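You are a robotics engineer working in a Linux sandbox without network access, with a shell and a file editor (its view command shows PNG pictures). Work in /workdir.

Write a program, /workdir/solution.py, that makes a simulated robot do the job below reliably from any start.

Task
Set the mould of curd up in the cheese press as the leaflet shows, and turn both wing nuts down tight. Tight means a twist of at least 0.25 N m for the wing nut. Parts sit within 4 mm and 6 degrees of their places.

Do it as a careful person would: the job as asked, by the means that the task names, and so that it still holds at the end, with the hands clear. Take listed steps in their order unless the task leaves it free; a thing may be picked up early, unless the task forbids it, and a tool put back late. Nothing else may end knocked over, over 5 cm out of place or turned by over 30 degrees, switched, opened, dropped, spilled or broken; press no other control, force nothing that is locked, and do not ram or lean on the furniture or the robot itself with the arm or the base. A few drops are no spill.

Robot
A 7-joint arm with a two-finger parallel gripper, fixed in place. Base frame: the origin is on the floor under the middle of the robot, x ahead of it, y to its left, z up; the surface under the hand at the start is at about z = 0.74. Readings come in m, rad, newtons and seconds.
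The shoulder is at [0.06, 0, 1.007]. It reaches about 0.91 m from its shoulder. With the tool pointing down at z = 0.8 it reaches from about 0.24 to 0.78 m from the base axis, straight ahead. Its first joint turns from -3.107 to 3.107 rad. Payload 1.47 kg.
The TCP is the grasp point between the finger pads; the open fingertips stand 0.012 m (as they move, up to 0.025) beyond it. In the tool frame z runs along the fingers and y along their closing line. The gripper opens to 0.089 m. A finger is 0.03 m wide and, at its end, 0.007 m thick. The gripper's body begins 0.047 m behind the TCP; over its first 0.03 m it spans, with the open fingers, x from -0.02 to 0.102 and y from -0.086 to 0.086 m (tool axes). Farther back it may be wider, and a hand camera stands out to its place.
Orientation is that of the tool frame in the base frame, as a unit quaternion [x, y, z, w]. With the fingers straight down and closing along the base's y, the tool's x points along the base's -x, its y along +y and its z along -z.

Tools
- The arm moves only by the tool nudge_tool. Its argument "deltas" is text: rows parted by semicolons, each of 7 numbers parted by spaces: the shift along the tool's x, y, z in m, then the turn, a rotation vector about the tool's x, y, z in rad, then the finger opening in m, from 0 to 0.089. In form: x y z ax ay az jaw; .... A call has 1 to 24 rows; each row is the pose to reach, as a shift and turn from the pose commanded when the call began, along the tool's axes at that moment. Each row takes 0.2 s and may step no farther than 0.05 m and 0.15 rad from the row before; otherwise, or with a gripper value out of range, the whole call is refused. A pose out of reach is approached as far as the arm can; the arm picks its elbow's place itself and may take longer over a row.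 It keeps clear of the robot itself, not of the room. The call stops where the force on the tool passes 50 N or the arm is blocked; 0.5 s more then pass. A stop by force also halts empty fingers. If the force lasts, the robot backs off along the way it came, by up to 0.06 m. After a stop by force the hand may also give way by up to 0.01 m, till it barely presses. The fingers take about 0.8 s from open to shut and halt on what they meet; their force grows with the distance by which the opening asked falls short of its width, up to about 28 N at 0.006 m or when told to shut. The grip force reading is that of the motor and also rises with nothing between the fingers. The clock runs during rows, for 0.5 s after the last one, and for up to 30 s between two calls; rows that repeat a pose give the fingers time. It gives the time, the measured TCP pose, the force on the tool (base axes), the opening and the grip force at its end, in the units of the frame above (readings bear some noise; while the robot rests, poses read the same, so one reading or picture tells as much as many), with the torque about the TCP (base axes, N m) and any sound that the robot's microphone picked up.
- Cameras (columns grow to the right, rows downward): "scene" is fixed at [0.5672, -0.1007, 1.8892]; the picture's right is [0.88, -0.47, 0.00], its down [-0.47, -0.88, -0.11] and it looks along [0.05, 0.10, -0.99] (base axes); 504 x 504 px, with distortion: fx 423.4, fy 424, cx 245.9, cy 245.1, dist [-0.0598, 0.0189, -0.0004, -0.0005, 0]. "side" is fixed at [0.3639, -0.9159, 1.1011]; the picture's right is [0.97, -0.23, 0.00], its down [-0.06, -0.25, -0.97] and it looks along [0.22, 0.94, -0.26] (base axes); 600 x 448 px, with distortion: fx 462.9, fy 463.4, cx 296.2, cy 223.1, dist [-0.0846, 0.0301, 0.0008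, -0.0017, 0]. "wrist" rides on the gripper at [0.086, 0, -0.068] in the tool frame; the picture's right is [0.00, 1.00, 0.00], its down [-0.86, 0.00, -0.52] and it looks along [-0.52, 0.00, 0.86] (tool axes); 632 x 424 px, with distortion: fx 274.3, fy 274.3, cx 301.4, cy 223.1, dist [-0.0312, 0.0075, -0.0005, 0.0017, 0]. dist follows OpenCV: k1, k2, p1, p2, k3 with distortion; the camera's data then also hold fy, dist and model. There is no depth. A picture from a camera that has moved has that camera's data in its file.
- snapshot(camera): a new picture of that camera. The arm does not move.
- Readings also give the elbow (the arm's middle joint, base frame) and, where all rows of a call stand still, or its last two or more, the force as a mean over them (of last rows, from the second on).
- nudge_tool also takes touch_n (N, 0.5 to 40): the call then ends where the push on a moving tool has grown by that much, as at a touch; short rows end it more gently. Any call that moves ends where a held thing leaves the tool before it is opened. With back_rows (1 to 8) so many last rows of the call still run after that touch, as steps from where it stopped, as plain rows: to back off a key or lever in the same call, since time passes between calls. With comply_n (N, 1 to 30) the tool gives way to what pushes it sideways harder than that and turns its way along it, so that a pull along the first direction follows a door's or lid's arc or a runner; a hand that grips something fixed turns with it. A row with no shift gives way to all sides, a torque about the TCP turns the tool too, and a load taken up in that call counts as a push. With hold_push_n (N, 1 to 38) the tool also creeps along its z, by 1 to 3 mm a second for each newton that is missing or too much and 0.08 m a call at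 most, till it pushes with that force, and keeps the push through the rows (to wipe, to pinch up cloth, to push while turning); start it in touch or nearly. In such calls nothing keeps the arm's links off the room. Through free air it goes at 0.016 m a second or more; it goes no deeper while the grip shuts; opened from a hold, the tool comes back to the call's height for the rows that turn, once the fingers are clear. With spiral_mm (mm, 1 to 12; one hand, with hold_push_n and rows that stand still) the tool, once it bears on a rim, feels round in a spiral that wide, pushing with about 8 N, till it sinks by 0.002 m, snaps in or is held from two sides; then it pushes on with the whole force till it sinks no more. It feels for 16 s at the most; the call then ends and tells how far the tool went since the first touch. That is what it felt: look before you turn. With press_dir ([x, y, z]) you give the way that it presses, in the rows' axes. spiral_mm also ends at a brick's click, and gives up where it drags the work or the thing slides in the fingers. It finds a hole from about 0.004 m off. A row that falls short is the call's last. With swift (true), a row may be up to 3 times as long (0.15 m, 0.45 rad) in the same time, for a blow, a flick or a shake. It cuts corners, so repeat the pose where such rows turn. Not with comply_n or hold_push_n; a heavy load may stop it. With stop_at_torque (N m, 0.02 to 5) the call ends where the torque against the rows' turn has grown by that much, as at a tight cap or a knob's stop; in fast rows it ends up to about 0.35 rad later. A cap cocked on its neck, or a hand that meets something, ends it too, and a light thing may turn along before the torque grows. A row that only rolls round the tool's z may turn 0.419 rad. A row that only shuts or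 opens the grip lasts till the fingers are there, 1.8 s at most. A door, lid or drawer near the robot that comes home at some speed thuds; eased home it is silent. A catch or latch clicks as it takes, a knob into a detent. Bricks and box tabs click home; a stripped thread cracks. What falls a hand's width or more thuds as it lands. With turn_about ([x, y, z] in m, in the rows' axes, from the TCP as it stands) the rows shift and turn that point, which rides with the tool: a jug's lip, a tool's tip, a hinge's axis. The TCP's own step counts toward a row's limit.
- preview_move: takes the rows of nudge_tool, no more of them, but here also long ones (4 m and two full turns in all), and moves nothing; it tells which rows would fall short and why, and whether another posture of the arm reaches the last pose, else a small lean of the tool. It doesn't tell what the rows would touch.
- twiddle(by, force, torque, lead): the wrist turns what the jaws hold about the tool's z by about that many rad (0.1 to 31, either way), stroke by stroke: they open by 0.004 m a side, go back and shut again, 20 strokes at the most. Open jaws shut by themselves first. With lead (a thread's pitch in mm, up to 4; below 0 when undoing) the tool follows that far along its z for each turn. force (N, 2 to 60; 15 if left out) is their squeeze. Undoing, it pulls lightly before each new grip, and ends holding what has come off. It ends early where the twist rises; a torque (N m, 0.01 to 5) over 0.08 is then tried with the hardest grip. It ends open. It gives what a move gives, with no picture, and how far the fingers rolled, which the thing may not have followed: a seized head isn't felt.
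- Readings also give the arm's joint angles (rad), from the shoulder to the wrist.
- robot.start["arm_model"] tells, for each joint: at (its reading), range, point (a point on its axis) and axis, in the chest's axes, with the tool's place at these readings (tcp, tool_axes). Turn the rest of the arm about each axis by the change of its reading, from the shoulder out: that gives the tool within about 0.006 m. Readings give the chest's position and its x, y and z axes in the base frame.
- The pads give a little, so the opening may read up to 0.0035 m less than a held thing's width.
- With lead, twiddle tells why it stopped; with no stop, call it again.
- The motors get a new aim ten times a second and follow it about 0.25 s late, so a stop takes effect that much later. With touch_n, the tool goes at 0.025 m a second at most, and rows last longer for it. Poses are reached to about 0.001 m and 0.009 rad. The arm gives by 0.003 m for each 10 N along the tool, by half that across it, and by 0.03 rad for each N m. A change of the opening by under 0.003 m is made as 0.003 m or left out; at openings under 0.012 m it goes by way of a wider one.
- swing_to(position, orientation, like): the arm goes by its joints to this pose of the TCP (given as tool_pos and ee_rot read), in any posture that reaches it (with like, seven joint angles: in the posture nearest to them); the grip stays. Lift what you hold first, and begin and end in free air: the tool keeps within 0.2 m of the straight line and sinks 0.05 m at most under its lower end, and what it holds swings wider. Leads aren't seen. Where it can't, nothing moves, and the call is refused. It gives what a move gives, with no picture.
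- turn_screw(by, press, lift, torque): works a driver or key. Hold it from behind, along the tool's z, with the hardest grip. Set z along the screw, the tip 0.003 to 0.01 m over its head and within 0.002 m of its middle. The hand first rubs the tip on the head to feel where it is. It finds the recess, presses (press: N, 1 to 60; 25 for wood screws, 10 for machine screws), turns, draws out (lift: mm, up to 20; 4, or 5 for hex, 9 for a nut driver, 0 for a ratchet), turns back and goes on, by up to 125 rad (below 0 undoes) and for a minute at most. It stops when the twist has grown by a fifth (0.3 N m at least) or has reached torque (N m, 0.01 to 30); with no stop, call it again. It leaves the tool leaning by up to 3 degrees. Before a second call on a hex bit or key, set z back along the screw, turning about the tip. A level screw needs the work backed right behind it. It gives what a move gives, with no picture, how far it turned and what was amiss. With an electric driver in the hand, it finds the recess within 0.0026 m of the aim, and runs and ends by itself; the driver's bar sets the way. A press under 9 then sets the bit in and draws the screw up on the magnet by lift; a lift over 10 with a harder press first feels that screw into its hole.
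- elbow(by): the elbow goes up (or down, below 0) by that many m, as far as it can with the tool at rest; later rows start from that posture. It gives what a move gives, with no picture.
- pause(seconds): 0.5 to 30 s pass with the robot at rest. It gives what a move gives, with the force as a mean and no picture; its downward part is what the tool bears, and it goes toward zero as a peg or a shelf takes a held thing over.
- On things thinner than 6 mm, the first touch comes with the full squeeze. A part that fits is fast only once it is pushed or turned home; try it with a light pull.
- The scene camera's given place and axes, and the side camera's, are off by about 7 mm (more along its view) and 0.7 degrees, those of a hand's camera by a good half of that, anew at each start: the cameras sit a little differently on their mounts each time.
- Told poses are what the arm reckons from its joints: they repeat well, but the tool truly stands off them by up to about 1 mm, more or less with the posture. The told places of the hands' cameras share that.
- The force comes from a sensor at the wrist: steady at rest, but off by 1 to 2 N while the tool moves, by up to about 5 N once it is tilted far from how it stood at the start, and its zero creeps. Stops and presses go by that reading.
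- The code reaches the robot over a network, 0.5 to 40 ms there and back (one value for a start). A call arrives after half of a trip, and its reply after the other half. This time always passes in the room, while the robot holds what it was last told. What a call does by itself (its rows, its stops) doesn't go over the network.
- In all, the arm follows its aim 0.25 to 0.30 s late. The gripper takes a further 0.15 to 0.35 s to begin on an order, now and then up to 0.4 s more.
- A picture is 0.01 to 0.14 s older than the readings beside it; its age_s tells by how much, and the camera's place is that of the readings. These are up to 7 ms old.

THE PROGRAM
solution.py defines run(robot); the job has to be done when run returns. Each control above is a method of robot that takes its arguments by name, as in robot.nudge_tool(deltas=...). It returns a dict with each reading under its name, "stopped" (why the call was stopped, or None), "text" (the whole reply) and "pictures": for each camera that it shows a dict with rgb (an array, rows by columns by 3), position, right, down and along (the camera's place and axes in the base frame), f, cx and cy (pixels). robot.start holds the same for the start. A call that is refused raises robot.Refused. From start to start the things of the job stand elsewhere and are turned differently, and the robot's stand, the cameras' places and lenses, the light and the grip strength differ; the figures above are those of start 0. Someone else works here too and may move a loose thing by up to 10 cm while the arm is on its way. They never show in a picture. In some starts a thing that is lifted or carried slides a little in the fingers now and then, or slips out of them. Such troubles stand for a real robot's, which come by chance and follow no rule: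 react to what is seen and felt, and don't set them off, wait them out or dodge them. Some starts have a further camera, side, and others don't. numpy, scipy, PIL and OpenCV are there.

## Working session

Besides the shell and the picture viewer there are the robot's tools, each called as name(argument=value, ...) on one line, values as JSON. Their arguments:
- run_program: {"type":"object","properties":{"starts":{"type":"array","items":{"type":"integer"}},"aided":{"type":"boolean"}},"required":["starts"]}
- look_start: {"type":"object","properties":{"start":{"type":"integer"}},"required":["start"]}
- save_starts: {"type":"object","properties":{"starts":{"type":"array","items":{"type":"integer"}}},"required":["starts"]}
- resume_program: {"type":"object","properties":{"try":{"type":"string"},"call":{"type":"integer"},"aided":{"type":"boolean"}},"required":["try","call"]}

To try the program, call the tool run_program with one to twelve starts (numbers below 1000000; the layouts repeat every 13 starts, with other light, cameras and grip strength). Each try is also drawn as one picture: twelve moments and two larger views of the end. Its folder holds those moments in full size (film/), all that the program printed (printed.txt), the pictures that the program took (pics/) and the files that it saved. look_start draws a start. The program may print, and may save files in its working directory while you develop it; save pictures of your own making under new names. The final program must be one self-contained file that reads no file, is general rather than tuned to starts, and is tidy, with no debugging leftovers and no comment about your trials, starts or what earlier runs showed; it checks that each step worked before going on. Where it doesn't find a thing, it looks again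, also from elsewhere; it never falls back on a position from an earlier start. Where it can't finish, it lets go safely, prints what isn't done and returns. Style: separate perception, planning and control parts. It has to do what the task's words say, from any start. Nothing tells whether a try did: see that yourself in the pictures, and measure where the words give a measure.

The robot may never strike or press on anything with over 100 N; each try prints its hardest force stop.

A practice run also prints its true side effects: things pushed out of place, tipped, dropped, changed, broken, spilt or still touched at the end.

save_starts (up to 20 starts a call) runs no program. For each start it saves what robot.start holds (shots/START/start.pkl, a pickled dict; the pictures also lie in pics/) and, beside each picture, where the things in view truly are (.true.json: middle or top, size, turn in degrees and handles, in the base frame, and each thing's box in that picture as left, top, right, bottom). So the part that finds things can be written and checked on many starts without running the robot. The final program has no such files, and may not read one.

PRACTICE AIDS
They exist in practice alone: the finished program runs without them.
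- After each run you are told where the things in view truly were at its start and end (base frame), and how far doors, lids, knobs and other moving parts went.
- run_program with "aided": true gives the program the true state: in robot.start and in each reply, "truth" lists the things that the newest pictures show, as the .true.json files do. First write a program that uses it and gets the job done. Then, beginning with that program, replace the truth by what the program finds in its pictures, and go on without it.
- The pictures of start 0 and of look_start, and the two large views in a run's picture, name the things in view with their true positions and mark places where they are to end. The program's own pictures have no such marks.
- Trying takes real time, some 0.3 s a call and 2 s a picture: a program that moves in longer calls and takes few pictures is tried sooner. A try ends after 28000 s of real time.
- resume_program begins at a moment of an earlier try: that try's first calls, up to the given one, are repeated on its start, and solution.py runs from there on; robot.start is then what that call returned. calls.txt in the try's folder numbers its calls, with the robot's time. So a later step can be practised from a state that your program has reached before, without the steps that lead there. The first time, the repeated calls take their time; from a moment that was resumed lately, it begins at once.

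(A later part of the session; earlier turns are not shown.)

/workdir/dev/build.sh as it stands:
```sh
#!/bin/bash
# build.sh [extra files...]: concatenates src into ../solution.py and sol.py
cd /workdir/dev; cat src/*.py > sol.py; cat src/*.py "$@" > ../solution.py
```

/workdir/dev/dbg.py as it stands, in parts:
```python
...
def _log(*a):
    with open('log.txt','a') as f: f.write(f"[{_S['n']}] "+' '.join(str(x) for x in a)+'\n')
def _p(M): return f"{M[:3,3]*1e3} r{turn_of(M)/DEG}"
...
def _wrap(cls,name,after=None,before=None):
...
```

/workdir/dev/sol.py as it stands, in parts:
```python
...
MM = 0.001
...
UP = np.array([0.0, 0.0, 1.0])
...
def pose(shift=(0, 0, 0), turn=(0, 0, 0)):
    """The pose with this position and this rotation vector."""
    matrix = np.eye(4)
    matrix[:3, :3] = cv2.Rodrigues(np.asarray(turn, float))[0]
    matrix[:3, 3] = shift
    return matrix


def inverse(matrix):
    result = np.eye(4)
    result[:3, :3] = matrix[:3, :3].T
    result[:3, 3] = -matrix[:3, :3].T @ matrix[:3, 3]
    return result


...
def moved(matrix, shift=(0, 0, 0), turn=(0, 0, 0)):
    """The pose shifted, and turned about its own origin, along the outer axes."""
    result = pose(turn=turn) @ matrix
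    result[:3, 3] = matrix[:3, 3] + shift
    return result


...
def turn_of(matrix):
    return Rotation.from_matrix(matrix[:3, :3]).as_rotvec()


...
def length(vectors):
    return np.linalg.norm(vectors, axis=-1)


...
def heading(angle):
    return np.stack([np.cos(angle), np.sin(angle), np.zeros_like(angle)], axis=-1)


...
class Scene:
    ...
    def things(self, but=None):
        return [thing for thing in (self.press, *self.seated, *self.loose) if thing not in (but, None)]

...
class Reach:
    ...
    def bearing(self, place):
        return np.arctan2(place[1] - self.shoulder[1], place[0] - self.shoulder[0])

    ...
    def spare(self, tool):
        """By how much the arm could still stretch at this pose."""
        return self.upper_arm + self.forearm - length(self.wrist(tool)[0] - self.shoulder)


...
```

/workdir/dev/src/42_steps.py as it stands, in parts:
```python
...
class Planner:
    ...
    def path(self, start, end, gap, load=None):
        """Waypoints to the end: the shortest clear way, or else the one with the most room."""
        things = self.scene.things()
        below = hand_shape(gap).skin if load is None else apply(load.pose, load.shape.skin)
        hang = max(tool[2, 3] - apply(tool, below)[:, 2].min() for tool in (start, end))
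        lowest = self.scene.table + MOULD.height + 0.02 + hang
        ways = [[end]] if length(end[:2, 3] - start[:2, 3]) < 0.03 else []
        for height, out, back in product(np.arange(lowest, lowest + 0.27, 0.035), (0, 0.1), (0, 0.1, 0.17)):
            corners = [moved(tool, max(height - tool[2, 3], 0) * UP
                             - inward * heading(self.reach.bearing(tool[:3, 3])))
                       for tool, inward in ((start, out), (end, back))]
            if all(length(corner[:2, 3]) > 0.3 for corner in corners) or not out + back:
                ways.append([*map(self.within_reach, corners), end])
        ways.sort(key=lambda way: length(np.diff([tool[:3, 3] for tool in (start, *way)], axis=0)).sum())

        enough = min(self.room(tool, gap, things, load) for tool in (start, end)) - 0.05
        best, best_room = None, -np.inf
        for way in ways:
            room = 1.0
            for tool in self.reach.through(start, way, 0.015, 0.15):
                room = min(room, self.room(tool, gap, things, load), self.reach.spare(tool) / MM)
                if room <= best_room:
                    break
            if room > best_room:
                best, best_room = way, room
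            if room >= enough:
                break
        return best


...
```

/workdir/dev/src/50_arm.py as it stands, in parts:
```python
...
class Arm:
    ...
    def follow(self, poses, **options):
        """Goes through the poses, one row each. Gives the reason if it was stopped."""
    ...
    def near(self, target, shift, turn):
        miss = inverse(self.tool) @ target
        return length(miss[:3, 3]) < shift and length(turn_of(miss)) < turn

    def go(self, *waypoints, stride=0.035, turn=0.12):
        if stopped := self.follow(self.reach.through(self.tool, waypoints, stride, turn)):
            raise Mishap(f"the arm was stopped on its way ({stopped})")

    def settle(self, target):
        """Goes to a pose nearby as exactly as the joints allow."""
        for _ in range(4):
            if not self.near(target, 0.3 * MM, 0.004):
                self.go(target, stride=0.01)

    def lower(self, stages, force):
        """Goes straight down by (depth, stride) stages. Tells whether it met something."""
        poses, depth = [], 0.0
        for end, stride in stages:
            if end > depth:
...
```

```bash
            msg+=f"tilt {np.arccos(-r.hold[2,2])/DEG:2.0f} roll {pl.reach.attitude(a)[1]:4.1f} {pl.reach.attitude(b)[1]:4.1f} spare {pl.reach.spare(a)*1e3:3.0f} {pl.reach.spare(raised(b,entry))*1e3:3.0f} room {pl.room(raised(a,.004),g.opening,o):.2f} {pl.room(raised(b,.004),g.opening,o):.2f} {t1-t0:.1f}s"
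            h=raised(a,lift_for(st.shape)); L=Thing(st.shape,r.hold); e=pl.within_reach(raised(b,entry+0.025))
            for k,(p,q,gap,load_) in enumerate([(cur,h,g.opening,None),(h,e,g.width,L)]):
                if k: sc.loose.remove(th)
                if p is None: continue
                t0=time.time(); w=pl.path(p,q,gap,load_)
                msg+=f" | path {length(np.diff([x[:3,3] for x in (p,*w)],axis=0)).sum():.2f} z{max(x[2,3] for x in w):.2f} room {min(pl.room(x,gap,sc.things(),load_) for x in pl.reach.through(p,w,0.01,0.1)):.2f} {time.time()-t0:.1f}s"
            cur=raised(b,lift_for(st.shape))
        else: msg+='NO GRASP'; sc.loose.remove(th)
        print(msg); st.part=Thing(st.shape,seat); sc.seated.append(st.part)
E
python e7.py 0 3 5
```

```text
start 0 15
  whey cup     tilt 20 roll  0.1 -0.2 spare 270 309 room 1.00 1.00 0.6s | path 0.27 z0.87 room 0.35 0.1s
  whey tray    tilt 15 roll -0.6 -0.2 spare 131 271 room 1.00 1.00 0.0s | path 0.35 z0.86 room 1.00 0.2s | path 0.61 z1.04 room 1.00 1.1s
  mould        tilt 45 roll  0.1 -0.2 spare 130 290 room 1.00 0.99 0.5s | path 0.47 z0.92 room 1.00 0.3s | path 0.52 z0.89 room 1.00 0.4s
  follower     tilt  0 roll -0.0  0.1 spare 317 119 room 1.00 0.87 0.4s | path 0.31 z0.93 room 1.00 0.1s | path 0.35 z0.93 room 1.00 0.2s
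  pusher block tilt  5 roll  0.1 -1.2 spare 234 124 room 1.00 1.00 0.4s | path 0.42 z0.93 room 0.47 0.2s | path 0.48 z0.94 room 1.00 0.2s
  press bar    tilt  0 roll -1.4  1.4 spare 247  76 room 1.00 1.00 0.1s | path 0.45 z0.95 room 1.00 0.2s | path 0.50 z1.04 room 1.00 0.4s
  spring       tilt 20 roll  0.4 -0.0 spare 142 149 room 1.00 1.00 0.8s | path 0.43 z0.97 room 1.00 0.7s | path 0.38 z1.06 room 0.98 0.2s
  spring       tilt 20 roll -0.0 -0.0 spare 126 171 room 1.00 1.00 0.7s | path 0.51 z1.02 room 1.00 0.6s | path 0.32 z1.06 room 0.98 0.3s
  press bar    tilt  0 roll -1.0  1.4 spare 149  76 room 1.00 1.00 0.1s | path 0.40 z1.02 room 1.00 0.4s | path 0.52 z1.04 room 1.00 0.8s
  washer       tilt  0 roll -0.1 -0.0 spare  92  64 room 1.00 1.00 0.5s | path 0.45 z1.03 room 1.00 0.5s | path 0.51 z1.04 room 1.00 0.8s
  washer       tilt  0 roll  0.0 -0.0 spare  62  86 room 1.00 1.00 0.5s | path 0.53 z1.04 room 1.00 0.5s | path 0.37 z1.04 room 1.00 0.4s
  wing nut     tilt  0 roll -0.9  1.3 spare  10  63 room 1.00 1.00 0.0s | path 0.37 z1.04 room 1.00 0.2s | path 0.62 z1.04 room 1.00 0.9s
  wing nut     NO GRASP
start 3 15
  whey cup     tilt 20 roll  0.0  0.1 spare 424 359 room 1.00 1.00 0.6s | path 0.23 z0.87 room 0.35 0.1s
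  whey tray    tilt 15 roll -0.5  0.1 spare 183 320 room 1.00 1.00 0.0s | path 0.34 z0.86 room 1.00 0.2s | path 0.60 z1.04 room 1.00 1.2s
  mould        tilt 45 roll -0.1  0.1 spare 134 339 room 1.00 0.99 0.5s | path 0.48 z0.92 room 1.00 0.3s | path 0.62 z0.89 room 1.00 0.9s
  follower     tilt  0 roll -0.1 -0.2 spare 228 164 room 1.00 0.87 0.3s | path 0.41 z0.93 room 1.00 0.2s | path 0.49 z0.94 room 1.00 0.6s
  pusher block tilt  5 roll  0.0 -1.0 spare  80 174 room 1.00 1.00 0.3s | path 0.61 z1.03 room 0.75 0.5s | path 0.54 z0.94 room 0.95 0.5s
  press bar    tilt  0 roll -1.4 -1.4 spare 287 120 room 1.00 1.00 0.1s | path 0.42 z0.95 room 1.00 0.2s | path 0.44 z1.04 room 1.00 0.4s
  spring       tilt 20 roll  0.1 -0.1 spare 138 206 room 1.00 1.00 0.7s | path 0.43 z1.04 room 1.00 0.8s | path 0.43 z1.06 room 1.00 0.3s
  spring       tilt 20 roll -0.1 -0.0 spare 118 195 room 1.00 1.00 0.7s | path 0.52 z1.02 room 1.00 0.6s | path 0.35 z1.06 room 1.00 0.4s
  press bar    tilt  0 roll -1.3 -1.4 spare 155 120 room 1.00 1.00 0.1s | path 0.43 z1.02 room 1.00 0.3s | path 0.47 z1.04 room 1.00 0.7s
  washer       tilt  0 roll  0.1 -0.1 spare  84 122 room 1.00 1.00 0.5s | path 0.36 z1.03 room 1.00 0.2s | path 0.53 z1.04 room 1.00 0.6s
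  washer       tilt  0 roll -0.0 -0.0 spare  58 111 room 1.00 1.00 0.5s | path 0.54 z1.04 room 1.00 0.5s | path 0.39 z1.04 room 1.00 0.4s
  wing nut     tilt  0 roll -1.0  1.5 spare  12 121 room 1.00 1.00 0.0s | path 0.39 z1.04 room 1.00 0.1s | path 0.65 z1.04 room 1.00 0.9s
  wing nut     NO GRASP
start 5 15
  whey cup     tilt 20 roll  0.1 -0.5 spare 227 319 room 1.00 1.00 0.6s | path 0.26 z0.87 room 0.22 0.1s
  whey tray    tilt 15 roll -0.5 -0.4 spare 131 285 room 1.00 1.00 0.0s | path 0.31 z0.86 room 1.00 0.2s | path 0.59 z1.04 room 1.00 1.1s
  mould        tilt 45 roll  0.1 -0.4 spare  69 305 room 1.00 0.99 0.4s | path 0.46 z0.92 room 1.00 0.2s | path 0.54 z0.89 room 1.00 0.6s
  follower     tilt  0 roll  0.1 -0.1 spare 234 142 room 1.00 0.87 0.4s | path 0.28 z0.93 room 1.00 0.1s | path 0.36 z0.93 room 0.96 0.2s
  pusher block tilt  5 roll  0.1  0.7 spare  56 157 room 1.00 0.96 0.3s | path 0.51 z0.96 room 0.69 0.4s | path 0.61 z0.99 room 1.00 0.8s
  press bar    tilt  0 roll -0.6  1.1 spare 221  93 room 1.00 1.00 0.1s | path 0.57 z1.00 room 1.00 0.7s | path 0.54 z1.04 room 1.00 0.8s
  spring       tilt 20 roll  0.0  0.0 spare 136 155 room 1.00 1.00 0.7s | path 0.28 z0.97 room 1.00 0.1s | path 0.39 z1.06 room 0.99 0.2s
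  spring       tilt 20 roll  0.1  0.0 spare 130 208 room 1.00 1.00 0.8s | path 0.46 z1.02 room 1.00 0.4s | path 0.33 z1.06 room 1.00 0.4s
  press bar    tilt  0 roll -1.2  1.1 spare 143  93 room 1.00 1.00 0.1s | path 0.39 z1.02 room 1.00 0.4s | path 0.52 z1.04 room 1.00 0.9s
  washer       tilt  0 roll  0.1  0.0 spare  91  70 room 1.00 1.00 0.5s | path 0.38 z1.03 room 1.00 0.3s | path 0.44 z1.04 room 1.00 0.3s
  washer       tilt  0 roll -0.1  0.0 spare  82 124 room 1.00 1.00 0.5s | path 0.46 z1.04 room 1.00 0.3s | path 0.36 z1.04 room 1.00 0.4s
  wing nut     tilt  0 roll -1.3  1.1 spare  59  69 room 1.00 1.00 0.0s | path 0.37 z1.04 room 1.00 0.2s | path 0.56 z1.04 room 1.00 0.6s
  wing nut     tilt  0 roll -1.3  1.3 spare  26 123 room 1.00 1.00 0.0s | path 0.47 z1.06 room 1.00 0.2s | path 0.38 z1.04 room 1.00 0.4s
```

```bash
cd /workdir/dev; python - <<'E'
p='src/42_steps.py'; s=open(p).read()
s=s.replace('''            corners = [moved(tool, max(height - tool[2, 3], 0) * UP
                             - inward * heading(self.reach.bearing(tool[:3, 3])))
                       for tool, inward in ((start, out), (end, back))]
''','''            corners = [moved(tool, max(height - tool[2, 3], 0) * UP + way * front)
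                       for tool, way in ((start, out), (end, back))]
''')
s=s.replace('''        things = self.scene.things()
        below''','''        things, front = self.scene.things(), -self.scene.press.pose[:3, 1]
        below''')
s=s.replace('''        enough = min(self.room(tool, gap, things, load) for tool in (start, end)) - 0.05
''','''        cramped = [(tool[:3, 3], 1 - self.room(tool, gap, things, load)) for tool in (start, end)]
''')
s=s.replace('''                room = min(room, self.room(tool, gap, things, load), self.reach.spare(tool) / MM)
''','''                excused = max(0, *(lack * (1.3 - length(tool[:3, 3] - at) / 0.06) for at, lack in cramped))
                room = min(room, self.room(tool, gap, things, load) + excused, self.reach.spare(tool) / MM)
''')
s=s.replace("if room >= enough:","if room > 0.95:")
open(p,'w').write(s)
E
./build.sh dbg.py; python e7.py 0 | cut -c1-15,65-
```

```text
start 0 15
  whey cup     00 0.6s | path 0.34 z0.90 room 0.35 0.2s
  whey tray    00 0.0s | path 0.42 z0.93 room 1.00 0.3s | path 0.54 z0.86 room 1.00 0.7s
  mould        99 0.5s | path 0.48 z0.92 room 1.00 0.2s | path 0.50 z0.89 room 1.00 0.3s
  follower     87 0.4s | path 0.31 z0.93 room 1.00 0.1s | path 0.34 z0.93 room 1.00 0.2s
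  pusher block 00 0.3s | path 0.51 z0.96 room 0.69 0.3s | path 0.46 z0.94 room 1.00 0.2s
  press bar    00 0.1s | path 0.46 z0.95 room 1.00 0.3s | path 0.52 z1.04 room 1.00 0.4s
  spring       00 0.7s | path 0.44 z0.97 room 1.00 0.6s | path 0.38 z1.06 room 0.98 0.2s
  spring       00 0.7s | path 0.52 z1.04 room 1.00 0.5s | path 0.32 z1.06 room 0.98 0.2s
  press bar    00 0.1s | path 0.40 z1.02 room 1.00 0.4s | path 0.52 z1.04 room 1.00 0.7s
  washer       00 0.5s | path 0.45 z1.03 room 1.00 0.4s | path 0.51 z1.04 room 1.00 0.6s
  washer       00 0.5s | path 0.53 z1.04 room 1.00 0.5s | path 0.38 z1.04 room 1.00 0.4s
  wing nut     00 0.0s | path 0.37 z1.04 room 1.00 0.2s | path 0.62 z1.04 room 1.00 0.7s
  wing nut     
```

run_program(starts=[0], aided=true)

```text
start 0: the program ran to its end; ended at 63 s after 31 calls; force stops 0; side effects: none; picture: runs/006_start0/film.png
truly, at the start (base frame, m): cheese press base middle [0.616, 0.015, 0.864], turned -98.0 degrees; whey cup middle [0.548, 0.225, 0.757], turned -103.0 degrees; whey tray middle [0.714, 0.239, 0.749], turned -101.0 degrees; cheese mould middle [0.688, 0.389, 0.776], turned -111.0 degrees; mould follower middle [0.425, 0.182, 0.758], turned -125.0 degrees; pusher block middle [0.446, 0.338, 0.764], turned -102.0 degrees; press bar middle [0.464, -0.247, 0.748], turned -113.0 degrees; press spring middle [0.697, -0.174, 0.768], turned -82.0 degrees; thrust washer middle [0.659, -0.205, 0.752], turned -82.0 degrees; press bar middle [0.569, -0.237, 0.748], turned -82.0 degrees; press spring middle [0.705, -0.229, 0.768], turned -82.0 degrees; thrust washer middle [0.667, -0.265, 0.752], turned -82.0 degrees; wing nut middle [0.721, -0.312, 0.761], turned -82.0 degrees;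 wing nut middle [0.681, -0.353, 0.761], turned -82.0 degrees; peg board middle [0.691, -0.261, 0.752], turned -82.0 degrees
truly, at the end (base frame, m): cheese press base middle [0.616, 0.015, 0.864], turned -98.0 degrees; whey cup middle [0.555, 0.115, 0.778], turned -127.0 degrees; whey tray middle [0.714, 0.239, 0.749], turned -101.0 degrees; cheese mould middle [0.688, 0.389, 0.776], turned -111.0 degrees; mould follower middle [0.425, 0.182, 0.758], turned -125.0 degrees; pusher block middle [0.446, 0.338, 0.764], turned -102.0 degrees; press bar middle [0.464, -0.247, 0.748], turned -113.0 degrees; press spring middle [0.697, -0.174, 0.768], turned -82.0 degrees; thrust washer middle [0.659, -0.205, 0.752], turned -82.0 degrees; press bar middle [0.569, -0.237, 0.748], turned -82.0 degrees; press spring middle [0.705, -0.229, 0.768], turned -82.0 degrees; thrust washer middle [0.667, -0.265, 0.752], turned -82.0 degrees; wing nut middle [0.721, -0.312, 0.761], turned -82.0 degrees; wing nut middle [0.681, -0.353, 0.761], turned -82.0 degrees; peg board middle [0.691, -0.261, 0.752], turned -82.0 degrees
EXC Mishap('the arm was stopped on its way (stopped in row 8: the held thing left the tool; the commanded pose is now the measured one)')
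```

```bash
cd /workdir/runs/006_start0; cut -c1-230 log.txt; ls . pics film
```

```text
[1]     nudge 2  -> [ 460.4 -221.8 1099.8] F [ 0.1  0.1 -0.2] M [-1.  2.  0.] gap 88.7 t 1 J [-0.5 -0.1  0.   1.7  0.   1.5  2.6] 
[2]     swing 1  -> [ 519. -244. 1090.] F [0.1 0.1 0. ] M [-2.  3.  0.] gap 88.7 t 5 J [-0.5 -0.2 -0.   2.1 -0.   0.8  0. ] 
[3] pic 0
[4]     nudge 10  -> [ 575.    72.3 1091.7] F [ 0.1 -0.2 -0.5] M [3. 1. 2.] gap 88.7 t 7 J [-0.2 -0.2  0.3  2.   0.1  0.9 -0.1] 
[5] pic 1
[6]     nudge 9  -> [ 457.6  334.3 1090.4] F [0.2 0.  0. ] M [0. 2. 0.] gap 88.7 t 10 J [ 0.1 -0.2  0.5  2.   0.2  0.9 -0.1] 
[7] pic 2
[8]     nudge 13  -> [ 616.9   16.  1038.7] F [ 0.3  0.5 -0.2] M [-5.  5.  0.] gap 88.7 t 14 J [-0.1  0.3  0.2  1.5 -0.   1.4 -1.7] 
[9] pic 3
[10]     nudge 15  -> [ 616.1   15.3 1039.5] F [ 0.1  0.2 -0.1] M [-2.  3.  0.] gap 88.7 t 17 J [ 0.   0.3 -0.   1.5  0.   1.4  0. ] 
[11] pic 4
[12]     nudge 15  -> [ 616.    15.2 1040.2] F [0.2 0.1 0.1] M [-2.  3. -1.] gap 88.7 t 21 J [ 0.2  0.3 -0.2  1.5  0.1  1.4  1.7] 
[13] pic 5
[13] calibrate [ 1.3 -1.6 -1.5] r[-0.  -0.   0.1] 0.87  err[ 0.2  0.  -0.6] yaw -0.4
[13] discover peg board ['[ 690.6 -260.6  739.9] err[-0.4  0.4 -8.1] yaw 0.3'] 0.3s
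[13] discover whey tray ['[726.1 236.9 739.9] err[-0.6  0.4 -0.3] yaw 0.1'] 1.0s
[13] discover press bar ['[ 463.9 -246.8  739.9] err[-0.1  0.2 -0.1] yaw 0.1', '[ 568.7 -237.   739.9] err[-0.3  0.  -0.1] yaw -0.4'] 0.5s
[13] discover mould ['[688.3 388.6 739.9] err[ 0.4 -0.4 -0.1]'] 1.4s
[13] discover follower ['[425.1 181.8 739.9] err[ 0.1 -0.2 -0.1]'] 1.6s
[13] discover pusher block ['[445.7 338.1 739.9] err[-0.1  0.1 -0.1]'] 4.6s
[13] discover whey cup ['[548.2 224.4 739.9] err[ 0.2 -0.6 -0.6]'] 2.8s
[13] discover leaflet ['[ 801.9 -243.   739.9] err[-25.2   0.1  -0.6] yaw 0.4'] 2.4s
[13] path [array([ 616.,   15., 1040.]), array([ 635., -238.,  900.]), array([ 635., -238.,  900.])] room 1.00 0.0s
[14]     nudge 17  -> [ 635.6 -238.5  899.9] F [0.3 0.3 0.2] M [-4.  5. -3.] gap 88.7 t 40 J [-0.3  0.3 -0.1  2.   0.1  0.4 -0.1] 
[15] pic 6
[15] discover washer ['[ 667.5 -264.7  747.9] err[ 0.5  0.3 -0.1]', '[ 658.8 -205.4  747.9] err[-0.2 -0.4 -0.1]'] 0.2s
[15] discover wing nut ['[ 681.5 -353.4  747.9] err[ 0.5 -0.4 -0.1] yaw 0.2', '[ 720.9 -312.5  747.9] err[-0.1 -0.5 -0.1] yaw 0.1'] 0.8s
[15] discover spring ['[ 696.7 -174.6  747.9] err[-0.1 -0.6 -0.1]', '[ 704.5 -228.6  747.9] err[-0.3  0.4 -0.1]'] 0.1s
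[15] ===== whey cup
[15] grasp whey cup tilt 20 roll 0.1 -> -0.2 room 1.00 1.00 0.6s
[15] path [array([ 537., -224.,  920.]), array([544., 222., 920.]), array([544., 222., 840.])] room 1.00 0.4s
[16]     nudge 19  -> [544.3 222.4 840.7] F [0.  0.1 0. ] M [-3. -1.  0.] gap 88.7 t 46 J [ 0.2  0.2  0.2  2.3 -0.   0.3 -0.1] 
[17]     nudge 1  -> [544.  222.2 840.4] F [0.2 0.2 0. ] M [-5.  3. -2.] gap 60.9 t 48 J [ 0.2  0.2  0.2  2.3 -0.   0.3 -0.1] 
[18] pic 7
[18] refresh [] 0.0s
[18] confirm whey cup True 0.64 d [-0. -0.  0.]  err[-0.3 -0.  -0.6]
[19]     nudge 4  -> [543.9 222.2 810.1] F [0.2 0.3 0. ] M [-6.  3. -1.] gap 60.9 t 49 J [ 0.2  0.3  0.2  2.3 -0.1  0.2 -0. ] 
[20]     nudge 1  -> [544.1 222.9 810.1] F [-0.1  0.2 -0.1] M [-4.  0.  0.] gap 60.9 t 50 J [ 0.2  0.3  0.2  2.3 -0.1  0.2 -0.1] 
[21]     nudge 1  -> [543.9 222.7 810.2] F [0.1 0.1 0.1] M [-2.  3.  0.] gap 60.9 t 50 J [ 0.2  0.3  0.2  2.3 -0.1  0.2 -0. ] 
[22]     nudge 1  -> [543.6 222.7 810.9] F [0.1 0.3 0.2] M [-4.  3.  1.] gap 60.9 t 51 J [ 0.2  0.3  0.2  2.3 -0.1  0.2 -0. ] 
[23]     nudge 12 {'touch_n': 6} -> [543.1 223.3 775.9] F [0.3 0.2 0.2] M [-4.  5.  0.] gap 60.9 t 54 J [ 0.3  0.4  0.1  2.3 -0.1  0.1 -0. ] 
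[24]     nudge 1  -> [543.4 221.8 775. ] F [0.2 0.3 0.1] M [-6.  3.  0.] gap 60.9 t 55 J [ 0.3  0.4  0.2  2.3 -0.1  0.1 -0. ] 
[25]     nudge 1  -> [544.1 222.6 776.4] F [0.1 0.2 0.1] M [-3.  3.  0.] gap 60.9 t 56 J [ 0.2  0.4  0.2  2.3 -0.1  0.1 -0. ] 
[26]     nudge 1  -> [544.4 222.6 775. ] F [0.3 0.3 0.1] M [-5.  3. -1.] gap 60.9 t 56 J [ 0.3  0.4  0.1  2.3 -0.1  0.1 -0. ] 
[27]     nudge 1  -> [543.1 223.3 775. ] F [0.3 0.2 0. ] M [-4.  5. -1.] gap 60.9 t 57 J [ 0.2  0.4  0.2  2.3 -0.1  0.1 -0. ] 
[28]     nudge 1  -> [543.1 223.3 775.1] F [0.3 0.1 0.1] M [-2.  5.  0.] gap 43.2 t 59 J [ 0.2  0.4  0.2  2.3 -0.1  0.1 -0. ] 
[29] pic 8
[29] confirm whey cup True 0.63 d [0.1 1.  0. ]  err[-0.1 -0.1 -0.6]
[30]     nudge 5  -> [543.9 223.2 840.1] F [ 0.3  0.2 -0.3] M [-3.  6.  0.] gap 43.2 t 60 J [ 0.2  0.2  0.2  2.3 -0.   0.3 -0.1] 
[30] path [array([544., 223., 867.]), array([553.,  24., 867.]), array([553.,  24., 822.])] room 0.35 0.0s
[31]     nudge 12  -> [549.5  76.3 866.7] F [0.1 0.2 0.1] M [-3.  4. -1.] gap 36.4 t 63 J [ 0.1  0.1  0.1  2.4 -0.1  0.3  0.2] STOP stopped in row 8: the held thing left the tool; the commande
[31] MISHAP the arm was stopped on its way (stopped in row 8: the held thing left the tool; the commanded pose is now the measured one)
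[31] Traceback (most recent call last):
  File "solution.py", line 1311, in run
    try: _run(_Robot(robot))
         ~~~~^^^^^^^^^^^^^^^
  File "solution.py", line 1237, in run
    worker.seat(step)
    ~~~~~~~~~~~^^^^^^
  File "solution.py", line 1279, in f
    t=_tm.process_time(); r=g(self,*a,**k)
                            ~^^^^^^^^^^^^^
  File "solution.py", line 1213, in seat
    self.line_up(step, grasp.seat_turn)
    ~~~~~~~~~~~~^^^^^^^^^^^^^^^^^^^^^^^
  File "solution.py", line 1201, in line_up
    self.travel(aim(self.planner.HOVER))
    ~~~~~~~~~~~^^^^^^^^^^^^^^^^^^^^^^^^^
  File "solution.py", line 1122, in travel
    self.arm.go(*way, stride=0.025 if self.load else 0.035)
    ~~~~~~~~~~~^^^^^^^^^^^^^^^^^^^^^^^^^^^^^^^^^^^^^^^^^^^^
  File "solution.py", line 1064, in go
    raise Mishap(f"the arm was stopped on its way ({stopped})")
<run_path>.Mishap: the arm was stopped on its way (stopped in row 8: the held thing left the tool; the commanded pose is now the measured one)

[31] cpu 19 real 55
.:
calls.txt
film
film.png
log.txt
pics
printed.txt
rec.pkl
solution.py

film:
00_0s.png
01_7s.png
02_7s.png
03_14s.png
04_21s.png
05_40s.png
06_40s.png
07_46s.png
08_54s.png
09_61s.png
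10_61s.png
11_63s.png

pics:
000_scene.json
000_scene.png
000_side.json
000_side.png
000_wrist.json
000_wrist.png
003_wrist.json
003_wrist.png
006_wrist.json
006_wrist.png
008_wrist.json
008_wrist.png
011_wrist.json
011_wrist.png
013_wrist.json
013_wrist.png
016_wrist.json
016_wrist.png
019_wrist.json
019_wrist.png
023_wrist.json
023_wrist.png
035_wrist.json
035_wrist.png
```

View /workdir/runs/006_start0/film.png

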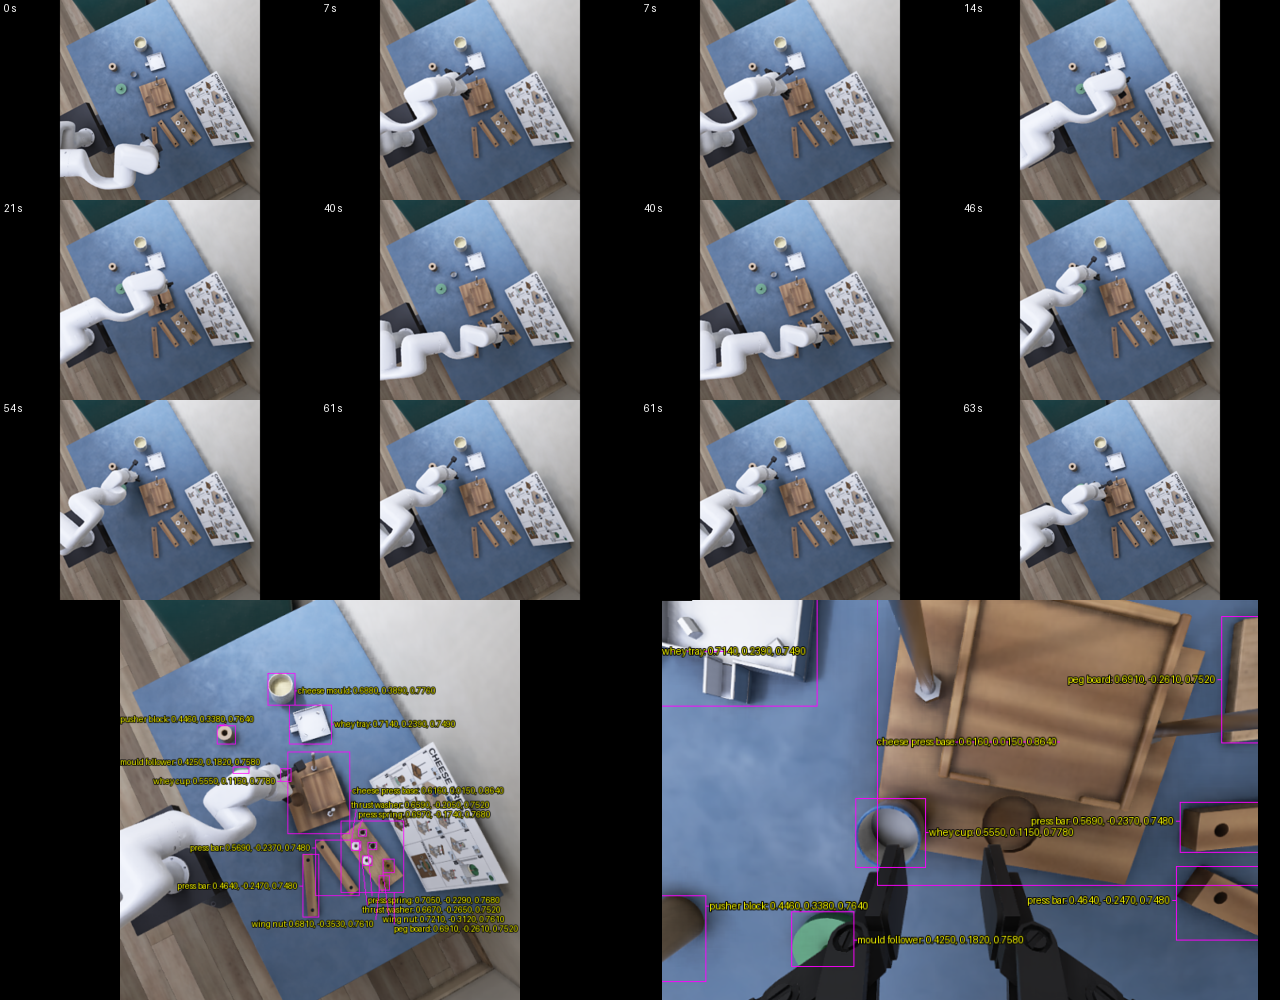

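```bash
cd /workdir/runs/006_start0; head -20 calls.txt | cut -c1-150; cd /workdir/dev; python - <<'E'
p='src/50_arm.py'; s=open(p).read()
s=s.replace('''        for _ in range(4):
            if not self.near(target, 0.3 * MM, 0.004):
                self.go(target, stride=0.01)
''','''        self.go(target, stride=0.01)
        for _ in range(3):
            if not self.near(target, 0.5 * MM, 0.005):
                miss = inverse(self.tool) @ target
                self.follow([self.tool @ pose(miss[:3, 3] / 2, turn_of(miss) / 2)])
''')
open(p,'w').write(s)
E
cat >> dbg.py <<'E'
_wrap(Arm,'settle',after=lambda s,r,b,t,tg:_log('settled',_p(inverse(s.tool)@tg)))
E
./build.sh dbg.py
```

```text
1 1.0 s nudge_tool
2 4.8 s swing_to
3 4.8 s snapshot
4 7.4 s nudge_tool
5 7.4 s snapshot
6 9.8 s nudge_tool
7 9.8 s snapshot
8 13.7 s nudge_tool
9 13.7 s snapshot
10 17.3 s nudge_tool
11 17.3 s snapshot
12 20.8 s nudge_tool
13 20.8 s snapshot
14 39.6 s nudge_tool
15 39.6 s snapshot
16 46.1 s nudge_tool
17 47.5 s nudge_tool
18 47.5 s snapshot
19 48.9 s nudge_tool
20 49.6 s nudge_tool
```

run_program(starts=[1,5], aided=true)

```text
start 1: the program ran to its end; ended at 59 s after 26 calls; force stops 0; side effects: none; picture: runs/007_start1/film.png
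truly, at the start (base frame, m): cheese press base middle [0.665, 0.02, 0.864], turned -106.0 degrees; whey cup middle [0.48, 0.068, 0.757], turned -106.0 degrees; whey tray middle [0.773, 0.236, 0.749], turned -66.0 degrees; cheese mould middle [0.677, 0.39, 0.776], turned -78.0 degrees; mould follower middle [0.486, 0.297, 0.758], turned -93.0 degrees; pusher block middle [0.474, 0.383, 0.764], turned -79.0 degrees; press bar middle [0.4, -0.104, 0.748], turned -111.0 degrees; press spring middle [0.735, -0.162, 0.768], turned -98.0 degrees; thrust washer middle [0.69, -0.181, 0.752], turned -98.0 degrees; press bar middle [0.493, -0.203, 0.748], turned -88.0 degrees; press spring middle [0.727, -0.216, 0.768], turned -98.0 degrees; thrust washer middle [0.681, -0.24, 0.752], turned -98.0 degrees; wing nut middle [0.719, -0.301, 0.761], turned -98.0 degrees; wing nut middle [0.67, -0.329, 0.761], turned -98.0 degrees; peg board middle [0.705, -0.244, 0.752], turned -98.0 degrees
truly, at the end (base frame, m): cheese press base middle [0.665, 0.02, 0.864], turned -106.0 degrees; whey cup middle [0.468, 0.039, 0.762], turned 131.0 degrees; whey tray middle [0.773, 0.236, 0.749], turned -66.0 degrees; cheese mould middle [0.677, 0.39, 0.776], turned -78.0 degrees; mould follower middle [0.486, 0.297, 0.758], turned -93.0 degrees; pusher block middle [0.474, 0.383, 0.764], turned -79.0 degrees; press bar middle [0.4, -0.104, 0.748], turned -111.0 degrees; press spring middle [0.735, -0.162, 0.768], turned -98.0 degrees; thrust washer middle [0.69, -0.181, 0.752], turned -98.0 degrees; press bar middle [0.493, -0.203, 0.748], turned -88.0 degrees; press spring middle [0.727, -0.216, 0.768], turned -98.0 degrees; thrust washer middle [0.681, -0.24, 0.752], turned -98.0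 degrees; wing nut middle [0.719, -0.301, 0.761], turned -98.0 degrees; wing nut middle [0.67, -0.329, 0.761], turned -98.0 degrees; peg board middle [0.705, -0.244, 0.752], turned -98.0 degrees
EXC Mishap('the arm was stopped on its way (stopped in row 10: the held thing left the tool; the commanded pose is now the measured one)')

start 5: the program ran to its end; ended at 276 s after 176 calls; force stops 0; side effects: press spring0 is still touched; picture: runs/007_start5/film.png
truly, at the start (base frame, m): cheese press base middle [0.554, 0.201, 0.864], turned -91.0 degrees; whey cup middle [0.488, 0.393, 0.757], turned -73.0 degrees; whey tray middle [0.601, 0.446, 0.749], turned -77.0 degrees; cheese mould middle [0.617, 0.576, 0.776], turned -71.0 degrees; mould follower middle [0.387, 0.365, 0.758], turned -52.0 degrees; pusher block middle [0.46, 0.563, 0.764], turned -77.0 degrees; press bar middle [0.533, -0.098, 0.748], turned -46.0 degrees; press spring middle [0.732, 0.05, 0.768], turned -83.0 degrees; thrust washer middle [0.693, 0.02, 0.752], turned -83.0 degrees; press bar middle [0.63, -0.054, 0.748], turned -74.0 degrees; press spring middle [0.739, -0.005, 0.768], turned -83.0 degrees; thrust washer middle [0.701, -0.039, 0.752], turned -83.0 degrees; wing nut middle [0.753, -0.088, 0.761], turned -83.0 degrees; wing nut middle [0.713, -0.129, 0.761], turned -83.0 degrees
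truly, at the end (base frame, m): cheese press base middle [0.554, 0.201, 0.864], turned -91.0 degrees; whey cup middle [0.497, 0.201, 0.772], turned -119.0 degrees; whey tray middle [0.571, 0.201, 0.801], turned -91.0 degrees; cheese mould middle [0.585, 0.2, 0.832], turned -117.0 degrees; mould follower middle [0.584, 0.201, 0.856], turned -82.0 degrees; pusher block middle [0.584, 0.2, 0.874], turned -77.0 degrees; press bar middle [0.583, 0.201, 0.908], turned 89.0 degrees; press spring middle [0.585, 0.283, 0.93], turned -69.0 degrees; thrust washer middle [0.693, 0.02, 0.752], turned -83.0 degrees; press bar middle [0.63, -0.054, 0.748], turned -74.0 degrees; press spring middle [0.739, -0.005, 0.768], turned -83.0 degrees; thrust washer middle [0.701, -0.039, 0.752], turned -83.0 degrees; wing nut middle [0.753, -0.088, 0.761], turned -83.0 degrees; wing nut middle [0.713, -0.129, 0.761], turned -83.0 degrees; peg board middle [0.725, -0.036, 0.752], turned -83.0 degrees
EXC Mishap('the spring did not go down to its seat')
```

```bash
cd /workdir/runs; sed -n '/=====/,/MISHAP/p' 007_start1/log.txt | cut -c1-130; echo; sed -n '/=====/,/MISHAP/p' 007_start5/log.txt | grep -v ' pic \|path\|refresh \[\]' | grep -v 'nudge [0-9]*  ->' | sed 's/ J \[[^]]*\]//' | cut -c1-170
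```

```text
[15] ===== whey cup
[15] grasp whey cup tilt 20 roll 0.1 -> -0.3 room 1.00 1.00 0.7s
[15] path [array([ 648., -223.,  901.]), array([476.,  66., 850.]), array([476.,  66., 841.])] room 1.00 0.1s
[16]     nudge 12  -> [476.3  67.1 841.6] F [-0.6 -0.4  0. ] M [ 6. -8.  2.] gap 88.8 t 45 J [ 0.1 -0.1  0.1  2.7  0.2  0.2 -0.3] 
[17]     nudge 1  -> [476.3  67.1 841.6] F [-0.4 -0.4 -0.1] M [ 6. -7.  1.] gap 60.8 t 46 J [ 0.1 -0.1  0.1  2.7  0.2  0.2 -0.3] 
[18] pic 7
[18] refresh [] 0.0s
[18] confirm whey cup True 0.58 d [-0. -0.  0.]  err[ 0.3 -0.8 -0.4]
[19]     nudge 4  -> [475.8  66.4 810.3] F [-0.6  0.   0.2] M [ 0. -8. -1.] gap 60.8 t 48 J [ 0.1  0.   0.1  2.7  0.3  0.1 -0.3] 
[19] settled [ 0.1  0.4 -0.3] r[0.1 0.  0.1]
[20]     nudge 12 {'touch_n': 6} -> [476.5  66.1 775.3] F [-0.4 -0.1 -0.6] M [  2. -11.  -1.] gap 60.8 t 51 J [-0.   0.2  0.3  2.7
[21]     nudge 1  -> [475.5  66.5 775.5] F [-0.5 -0.1 -0.1] M [ 2. -8.  0.] gap 60.8 t 52 J [ 0.   0.2  0.2  2.7  0.5 -0.  -0.5] 
[22]     nudge 1  -> [475.7  66.4 775.6] F [-0.4 -0.3 -0.3] M [ 6. -9.  1.] gap 60.8 t 52 J [ 0.   0.2  0.2  2.7  0.5 -0.1 -0.5] 
[22] settled [0.1 0.4 0. ] r[-0.  0.  0.]
[23]     nudge 1  -> [475.7  66.3 775.6] F [-0.5 -0.1  0. ] M [  2. -10.   1.] gap 44.4 t 54 J [ 0.   0.2  0.2  2.7  0.5 -0.1 -0.5
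[24] pic 8
[24] confirm whey cup True 0.66 d [-0.   0.5  0. ]  err[ 0.3 -0.3 -0.4]
[25]     nudge 5  -> [475.2  65.8 841. ] F [-0.5 -0.3 -0.7] M [  5. -11.   1.] gap 44.4 t 56 J [ 0.2 -0.1  0.   2.7  0.2  0.2 -0.3
[25] path [array([475.,  66., 868.]), array([508.,  64., 868.]), array([604.,  37., 822.])] room 0.35 0.0s
[26]     nudge 14  -> [512.   63.5 865.7] F [-1.2  0.  -0.1] M [  0. -17.   0.] gap 36.8 t 59 J [-0.1 -0.   0.2  2.5 -0.4  0.4  0.
[26] MISHAP the arm was stopped on its way (stopped in row 10: the held thing left the tool; the commanded pose is now the measure

[15] ===== whey cup
[15] grasp whey cup tilt 20 roll 0.0 -> -0.5 room 1.00 1.00 0.6s
[17]     elbow 1 {'by': 0.2} -> [484.3 389.8 840.3] F [0.3 0.2 0.7] M [-5.  6.  1.] gap 88.8 t 47 
[19] confirm whey cup True 0.72 d [-0. -0.  0.]  err[ 0.6 -0.8 -0.8]
[23] settled [-0.9  0.8  0.2] r[0.1 0.1 0. ]
[24]     nudge 12 {'touch_n': 6} -> [485.1 389.4 775.1] F [0.4 0.1 1. ] M [-6.  9.  1.] gap 60.8 t 55 
[28] settled [ 0.2 -0.2 -0.6] r[0.2 0.2 0. ]
[30] confirm whey cup True 0.65 d [ 0.  -0.1  0. ]  err[ 0.6  0.2 -0.8]
[33]     elbow 1 {'by': 0.2} -> [491.9 201.9 819.9] F [1.  0.1 0.1] M [-2. 16. -1.] gap 44.5 t 66 
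[34] in_hand whey cup d [ 0.8 -0.  -0.3] [0.  0.7 0. ] 0.69  err[ -7.1 190.5 -45.2]
[34] in_hand whey cup d [1.6 0.4 0.1] [0.  2.3 0. ] 0.63  err[ 1.2 -0.4 -0. ]
[34] press True 0.73 d [ 0.3 -0.9  0. ] -0.12  err[ 0.4 -0.4 -0.8] yaw -0.1
[38] settled [-0.4  0.6  0.2] r[ 0.2  0.1 -0.2]
[39]     nudge 12 {'touch_n': 4} -> [492.7 201.4 789.7] F [1.  0.1 0.6] M [-1. 16. -1.] gap 44.5 t 73 STOP stopped in row 12: the force on the tool changed by as much 
[42] press True 0.82 d [-0.1  0.1  0. ] 0.06  err[ 0.3 -0.3 -0.8] yaw 0.0
[42] confirm whey cup True 0.73 d [ 0.5 -0.4  0. ]  err[ 0.5 -0.  -0.7]
[42] seated whey cup [  0.8 -86.8  15.1] r[ 0.   0.  89.8]
[42] ===== whey tray
[42] grasp whey tray tilt 15 roll -0.5 -> -0.4 room 1.00 1.00 0.0s
[44]     elbow 1 {'by': 0.2} -> [541.6 434.  827. ] F [0.7 0.1 0.3] M [-3. 11.  0.] gap 60.5 t 80 
[46] confirm whey tray True 0.99 d [-0. -0.  0.]  err[ 0.6 -0.2 -0.5] yaw -0.1
[50] settled [-0.3  0.4 -0.4] r[-0.2 -0.1  0. ]
[51]     nudge 11 {'touch_n': 6} -> [541.4 432.  769.5] F [0.8 0.2 0.6] M [-5. 16.  0.] gap 39.5 t 89 
[55] settled [0.2 0.5 0.6] r[-0.  -0.  -0.1]
[57] confirm whey tray True 0.93 d [0.6 0.1 0. ]  err[ 1.1  0.  -0.5] yaw -0.3
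[60] in_hand whey tray d [-0.1 -0.   0.2] [-0.  0.  0.] 0.93  err[ 33.  245.  -81.7] yaw 13.7
[60] in_hand whey tray d [-1.  -0.7  1.4] [ 0.  -0.1 -0.3] 0.84  err[ 0.4 -0.2 -2. ] yaw 0.1
[60] press True 1.0 d [-0.1 -0.1  0. ] 0.03  err[ 0.3 -0.4 -0.8] yaw 0.0
[64] settled [0.4 0.  0.2] r[-0.3 -0.  -0. ]
[65]     nudge 13 {'touch_n': 4} -> [510.  201.4 821.3] F [0.5 0.1 0.6] M [-7. 18. -1.] gap 24.1 t 106 STOP stopped in row 12: the force on the tool changed by as much 
[68] press True 0.68 d [0.3 0.3 0. ] 0.01  err[ 0.6 -0.1 -0.8] yaw 0.0
[68] confirm whey tray True 0.94 d [-0.7 -0.   0. ]  err[ 0.8 -0.6 -0.6] yaw 0.2
[68] seated whey tray [ 0.2  0.2 51.9] r[0.  0.  0.2]
[68] ===== mould
[68] grasp mould tilt 45 roll -0.0 -> -0.4 room 1.00 0.96 0.4s
[71] confirm mould True 0.74 d [ 0. -0.  0.]  err[ 0.6 -0.4 -0.3]
[73] settled [-0.2  0.2  0. ] r[0.1 0.  0.1]
[74]     nudge 15 {'touch_n': 6} -> [616.6 575.1 792.7] F [ 0.1 -0.1  2.4] M [-19.  20.   3.] gap 88.8 t 120 
[76] settled [-0.1  0.3  0.3] r[-0.1 -0.1  0.1]
[78] confirm mould False 0.37 d [0. 0. 0.]  err[ 0.6 -0.4 -0.3]
[81]     elbow 1 {'by': 0.2} -> [582.5 200.7 887.2] F [ 1.5  0.2 -1.3] M [-4. 28. -1.] gap 82.0 t 132 
[82] in_hand mould d [-4.   0.  -5.7] [-0.  -7.2 -0. ] 0.62  err[ 32.9 373.  -92.4]
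[82] in_hand mould d [-5.2 -0.1 -7.1] [ 0.  -9.4  0. ] 0.66  err[-1.9 -0.5  0.9]
[82] press True 0.87 d [ 0.1 -0.4  0. ] 0.03  err[ 0.7 -0.4 -0.8] yaw 0.1
[86] settled [-0.9 -0.3  0. ] r[ 0.1 -0.2 -0.1]
[87]     nudge 18 {'touch_n': 4} -> [583.4 200.1 849.9] F [ 1.6 -0.1 -0.9] M [ 0. 34.  2.] gap 82.0 t 138 STOP stopped in row 15: the force on the tool changed by as much
[90] press True 0.61 d [-0.1  0.2  0. ] -0.02  err[ 0.6 -0.2 -0.8] yaw 0.0
[90] confirm mould True 0.64 d [0.3 0.2 0. ]  err[ 1.   0.3 -0.2]
[90] seated mould [ 0.1  0.4 56.1] r[ 0.   0.  89.9]
[90] ===== follower
[90] grasp follower tilt 0 roll -0.1 -> -0.1 room 1.00 0.87 0.4s
[92]     elbow 1 {'by': 0.2} -> [388.5 366.4 841.3] F [0.2 0.  0.3] M [-1.  2.  0.] gap 88.8 t 146 
[94] confirm follower True 0.84 d [-0.  0.  0.]  err[ 0.5  0.1 -0.3]
[98] settled [ 0.3  0.3 -0.1] r[ 0.1  0.  -0.2]
[99]     nudge 12 {'touch_n': 6} -> [387.4 365.4 779.3] F [0.2 0.2 0.2] M [-4.  3.  0.] gap 32.5 t 154 
[103] settled [ 0.1 -0.2  0.1] r[-0.1 -0.1  0. ]
[105] confirm follower True 0.98 d [ 0.4 -0.2  0. ]  err[ 0.9 -0.  -0.3]
[108]     elbow 1 {'by': 0.2} -> [584.2 200.2 932.5] F [ 0.1  0.  -0.4] M [0. 2. 0.] gap 17.9 t 166 
[109] in_hand follower d [ 0.2 -0.  -0.3] [0. 0. 0.] 0.99  err[-195.9  165.1 -153. ]
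[109] in_hand follower d [ 0.  -0.  -0.4] [ 0. -0.  0.] 0.73  err[0.7 0.2 0.4]
[109] press True 0.56 d [-0.2  0.3  0. ] 0.06  err[ 0.3  0.1 -0.8] yaw 0.1
[113] settled [ 0.2 -0.5 -0.2] r[-0.2 -0.2  0. ]
[114]     nudge 24 {'touch_n': 4} -> [584.6 200.3 878.3] F [ 0.2 -0.1 -0.3] M [0. 3. 1.] gap 17.9 t 174 
[115]     nudge 24 {'touch_n': 4} -> [583.9 200.3 877.4] F [ 0.1 -0.1  0.7] M [-3.  5.  0.] gap 17.9 t 176 STOP stopped in row 5: the force on the tool changed by as much
[118] press True 0.59 d [0.  0.1 0. ] -0.03  err[ 0.3  0.2 -0.8] yaw 0.1
[118] confirm follower True 0.66 d [-0.2  0.1  0. ]  err[ 0.2  0.5 -0.1]
[118] seated follower [ 0.2 -0.1 98.2] r[  0.    0.  105.1]
[118] ===== pusher block
[118] grasp pusher block tilt 5 roll 0.1 -> 0.7 room 1.00 1.00 0.3s
[121] confirm pusher block True 0.98 d [-0. -0.  0.]  err[ 0.3  0.4 -0.3]
[123] settled [-0.  -0.3 -0.1] r[-0.1 -0.1  0.1]
[124]     nudge 12 {'touch_n': 6} -> [459.6 562.7 789.2] F [0.2 0.1 0.5] M [-2.  2.  1.] gap 66.1 t 190 
[125] settled [-0.4  0.2 -0. ] r[-0.2  0.   0.1]
[127] confirm pusher block True 0.9 d [-0.2  0.1  0. ]  err[ 1.1  0.5 -0.3]
[130] in_hand pusher block d [-0.1 -0.   0. ] [ 0.1 -0.2  0.1] 0.91  err[-123.   363.6 -159.3]
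[130] in_hand pusher block d [ 0.3 -0.1 -0.5] [ 0.1 -0.3  0.1] 0.72  err[1.2 0.6 0.6]
[130] press True 0.72 d [0.3 0.  0. ] 0.76  err[ 0.7 -0.1 -0.8] yaw 0.8
[131] settled [-0.   0.4  0.1] r[-0.  -0.2 -0.2]
[132]     nudge 20 {'touch_n': 4} -> [584.8 200.7 899.7] F [0.  0.  1.1] M [-2.  1.  0.] gap 48.7 t 205 STOP stopped in row 20: the force on the tool changed by as much 
[135] press True 0.79 d [-0.2  0.2  0. ] -0.19  err[ 0.5  0.2 -0.8] yaw 0.7
[135] confirm pusher block True 0.89 d [-0.7 -0.2  0. ]  err[ 0.4  0.7 -0.3]
[135] seated pusher block [ -0.5  -0.1 110. ] r[  0.    0.  149.8]
[135] ===== press bar
[135] grasp press bar tilt 0 roll -0.6 -> 1.2 room 1.00 1.00 0.1s
[138] confirm press bar True 0.98 d [-0.  0.  0.]  err[ 0.4 -0.7 -0.3] yaw 0.4
[139] settled [ 0.5 -0.1  0.1] r[-0.   0.3 -0. ]
[140]     nudge 10 {'touch_n': 6} -> [ 551.1 -116.8  766.3] F [ 0.  -0.2  0.2] M [ 3.  1. -1.] gap 49.6 t 218 
[144] settled [-0.5 -0.2  0.4] r[ 0.   0.1 -0. ]
[146] confirm press bar True 0.83 d [-0.2 -0.3  0. ]  err[ 0.2 -1.  -0.3] yaw 0.4
[150] in_hand press bar d [0.  0.  0.2] [0.  0.2 0. ] 0.82  err[-96.8 -45.   -0.6] yaw 28.4
[150] in_hand press bar d [ 0.3 -0.5  0.1] [-0.   0.1  0.1] 0.75  err[ 0.1  0.5 -0.6] yaw -0.5
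[150] press True 0.95 d [-0.4  0.1  0. ] -0.54  err[ 0.   0.6 -0.8] yaw 0.1
[152] settled [ 0.4  0.1 -0.1] r[0.  0.1 0. ]
[153]     nudge 24 {'touch_n': 4} -> [584.6 226.6 947. ] F [-0.1 -0.3 -0.6] M [4. 0. 0.] gap 33.9 t 239 
[154]     nudge 14 {'touch_n': 4} -> [583.9 226.8 924.4] F [ 0.  -0.5  0.8] M [ 4.  2. -1.] gap 33.9 t 242 STOP stopped in row 12: the force on the tool changed by as muc
[157] press True 0.86 d [ 0.1 -0.2  0. ] -0.03  err[ 0.1  0.4 -0.8] yaw 0.1
[157] confirm press bar True 0.63 d [-0.5  0.4  0. ]  err[ 0.3  0.5 -0.4] yaw 0.0
[157] seated press bar [ -0.6  -0.8 158. ] r[  0.    0.  179.9]
[157] ===== spring
[157] grasp spring tilt 20 roll 0.2 -> 0.0 room 1.00 1.00 0.7s
[160] confirm spring True 0.56 d [ 0. -0.  0.]  err[ 0.6 -0.1 -0.3]
[164] settled [0.5 0.2 0.4] r[-0.3  0.2  0.2]
[165]     nudge 12 {'touch_n': 6} -> [727.1  48.3 794.6] F [ 0.7 -0.1  0.7] M [-1. 14.  1.] gap 38.1 t 257 
[166] settled [ 0.3 -0.1 -0. ] r[ 0.  -0.2 -0.2]
[168] confirm spring True 0.58 d [ 0.6 -0.4  0. ]  err[ 1.2 -0.5 -0.3]
[171] in_hand spring d [-2.3  0.1  4.1] [-0.  -0.3 -0.1] 0.64  err[-6.4 54.4 -4.9]
[171] in_hand spring d [-0.4 -0.1  4.1] [-0.   1.5 -0.1] 0.7  err[ 1.4 -0.  -3.8]
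[171] press True 0.8 d [ 0.7 -0.   0. ] 0.07  err[ 0.8  0.3 -0.8] yaw 0.2
[174] settled [-0.1  0.2  0.1] r[-0.1  0.2 -0.2]
[175]     nudge 24 {'touch_n': 4} -> [581.  280.2 967.7] F [0.6 0.  0.9] M [-6. 14.  2.] gap 22.7 t 274 
[176]     nudge 10 {'touch_n': 4} -> [580.3 280.  956.5] F [ 0.5 -0.5  3. ] M [-10.  10.   1.] gap 22.7 t 276 
[176] MISHAP the spring did not go down to its seat
```

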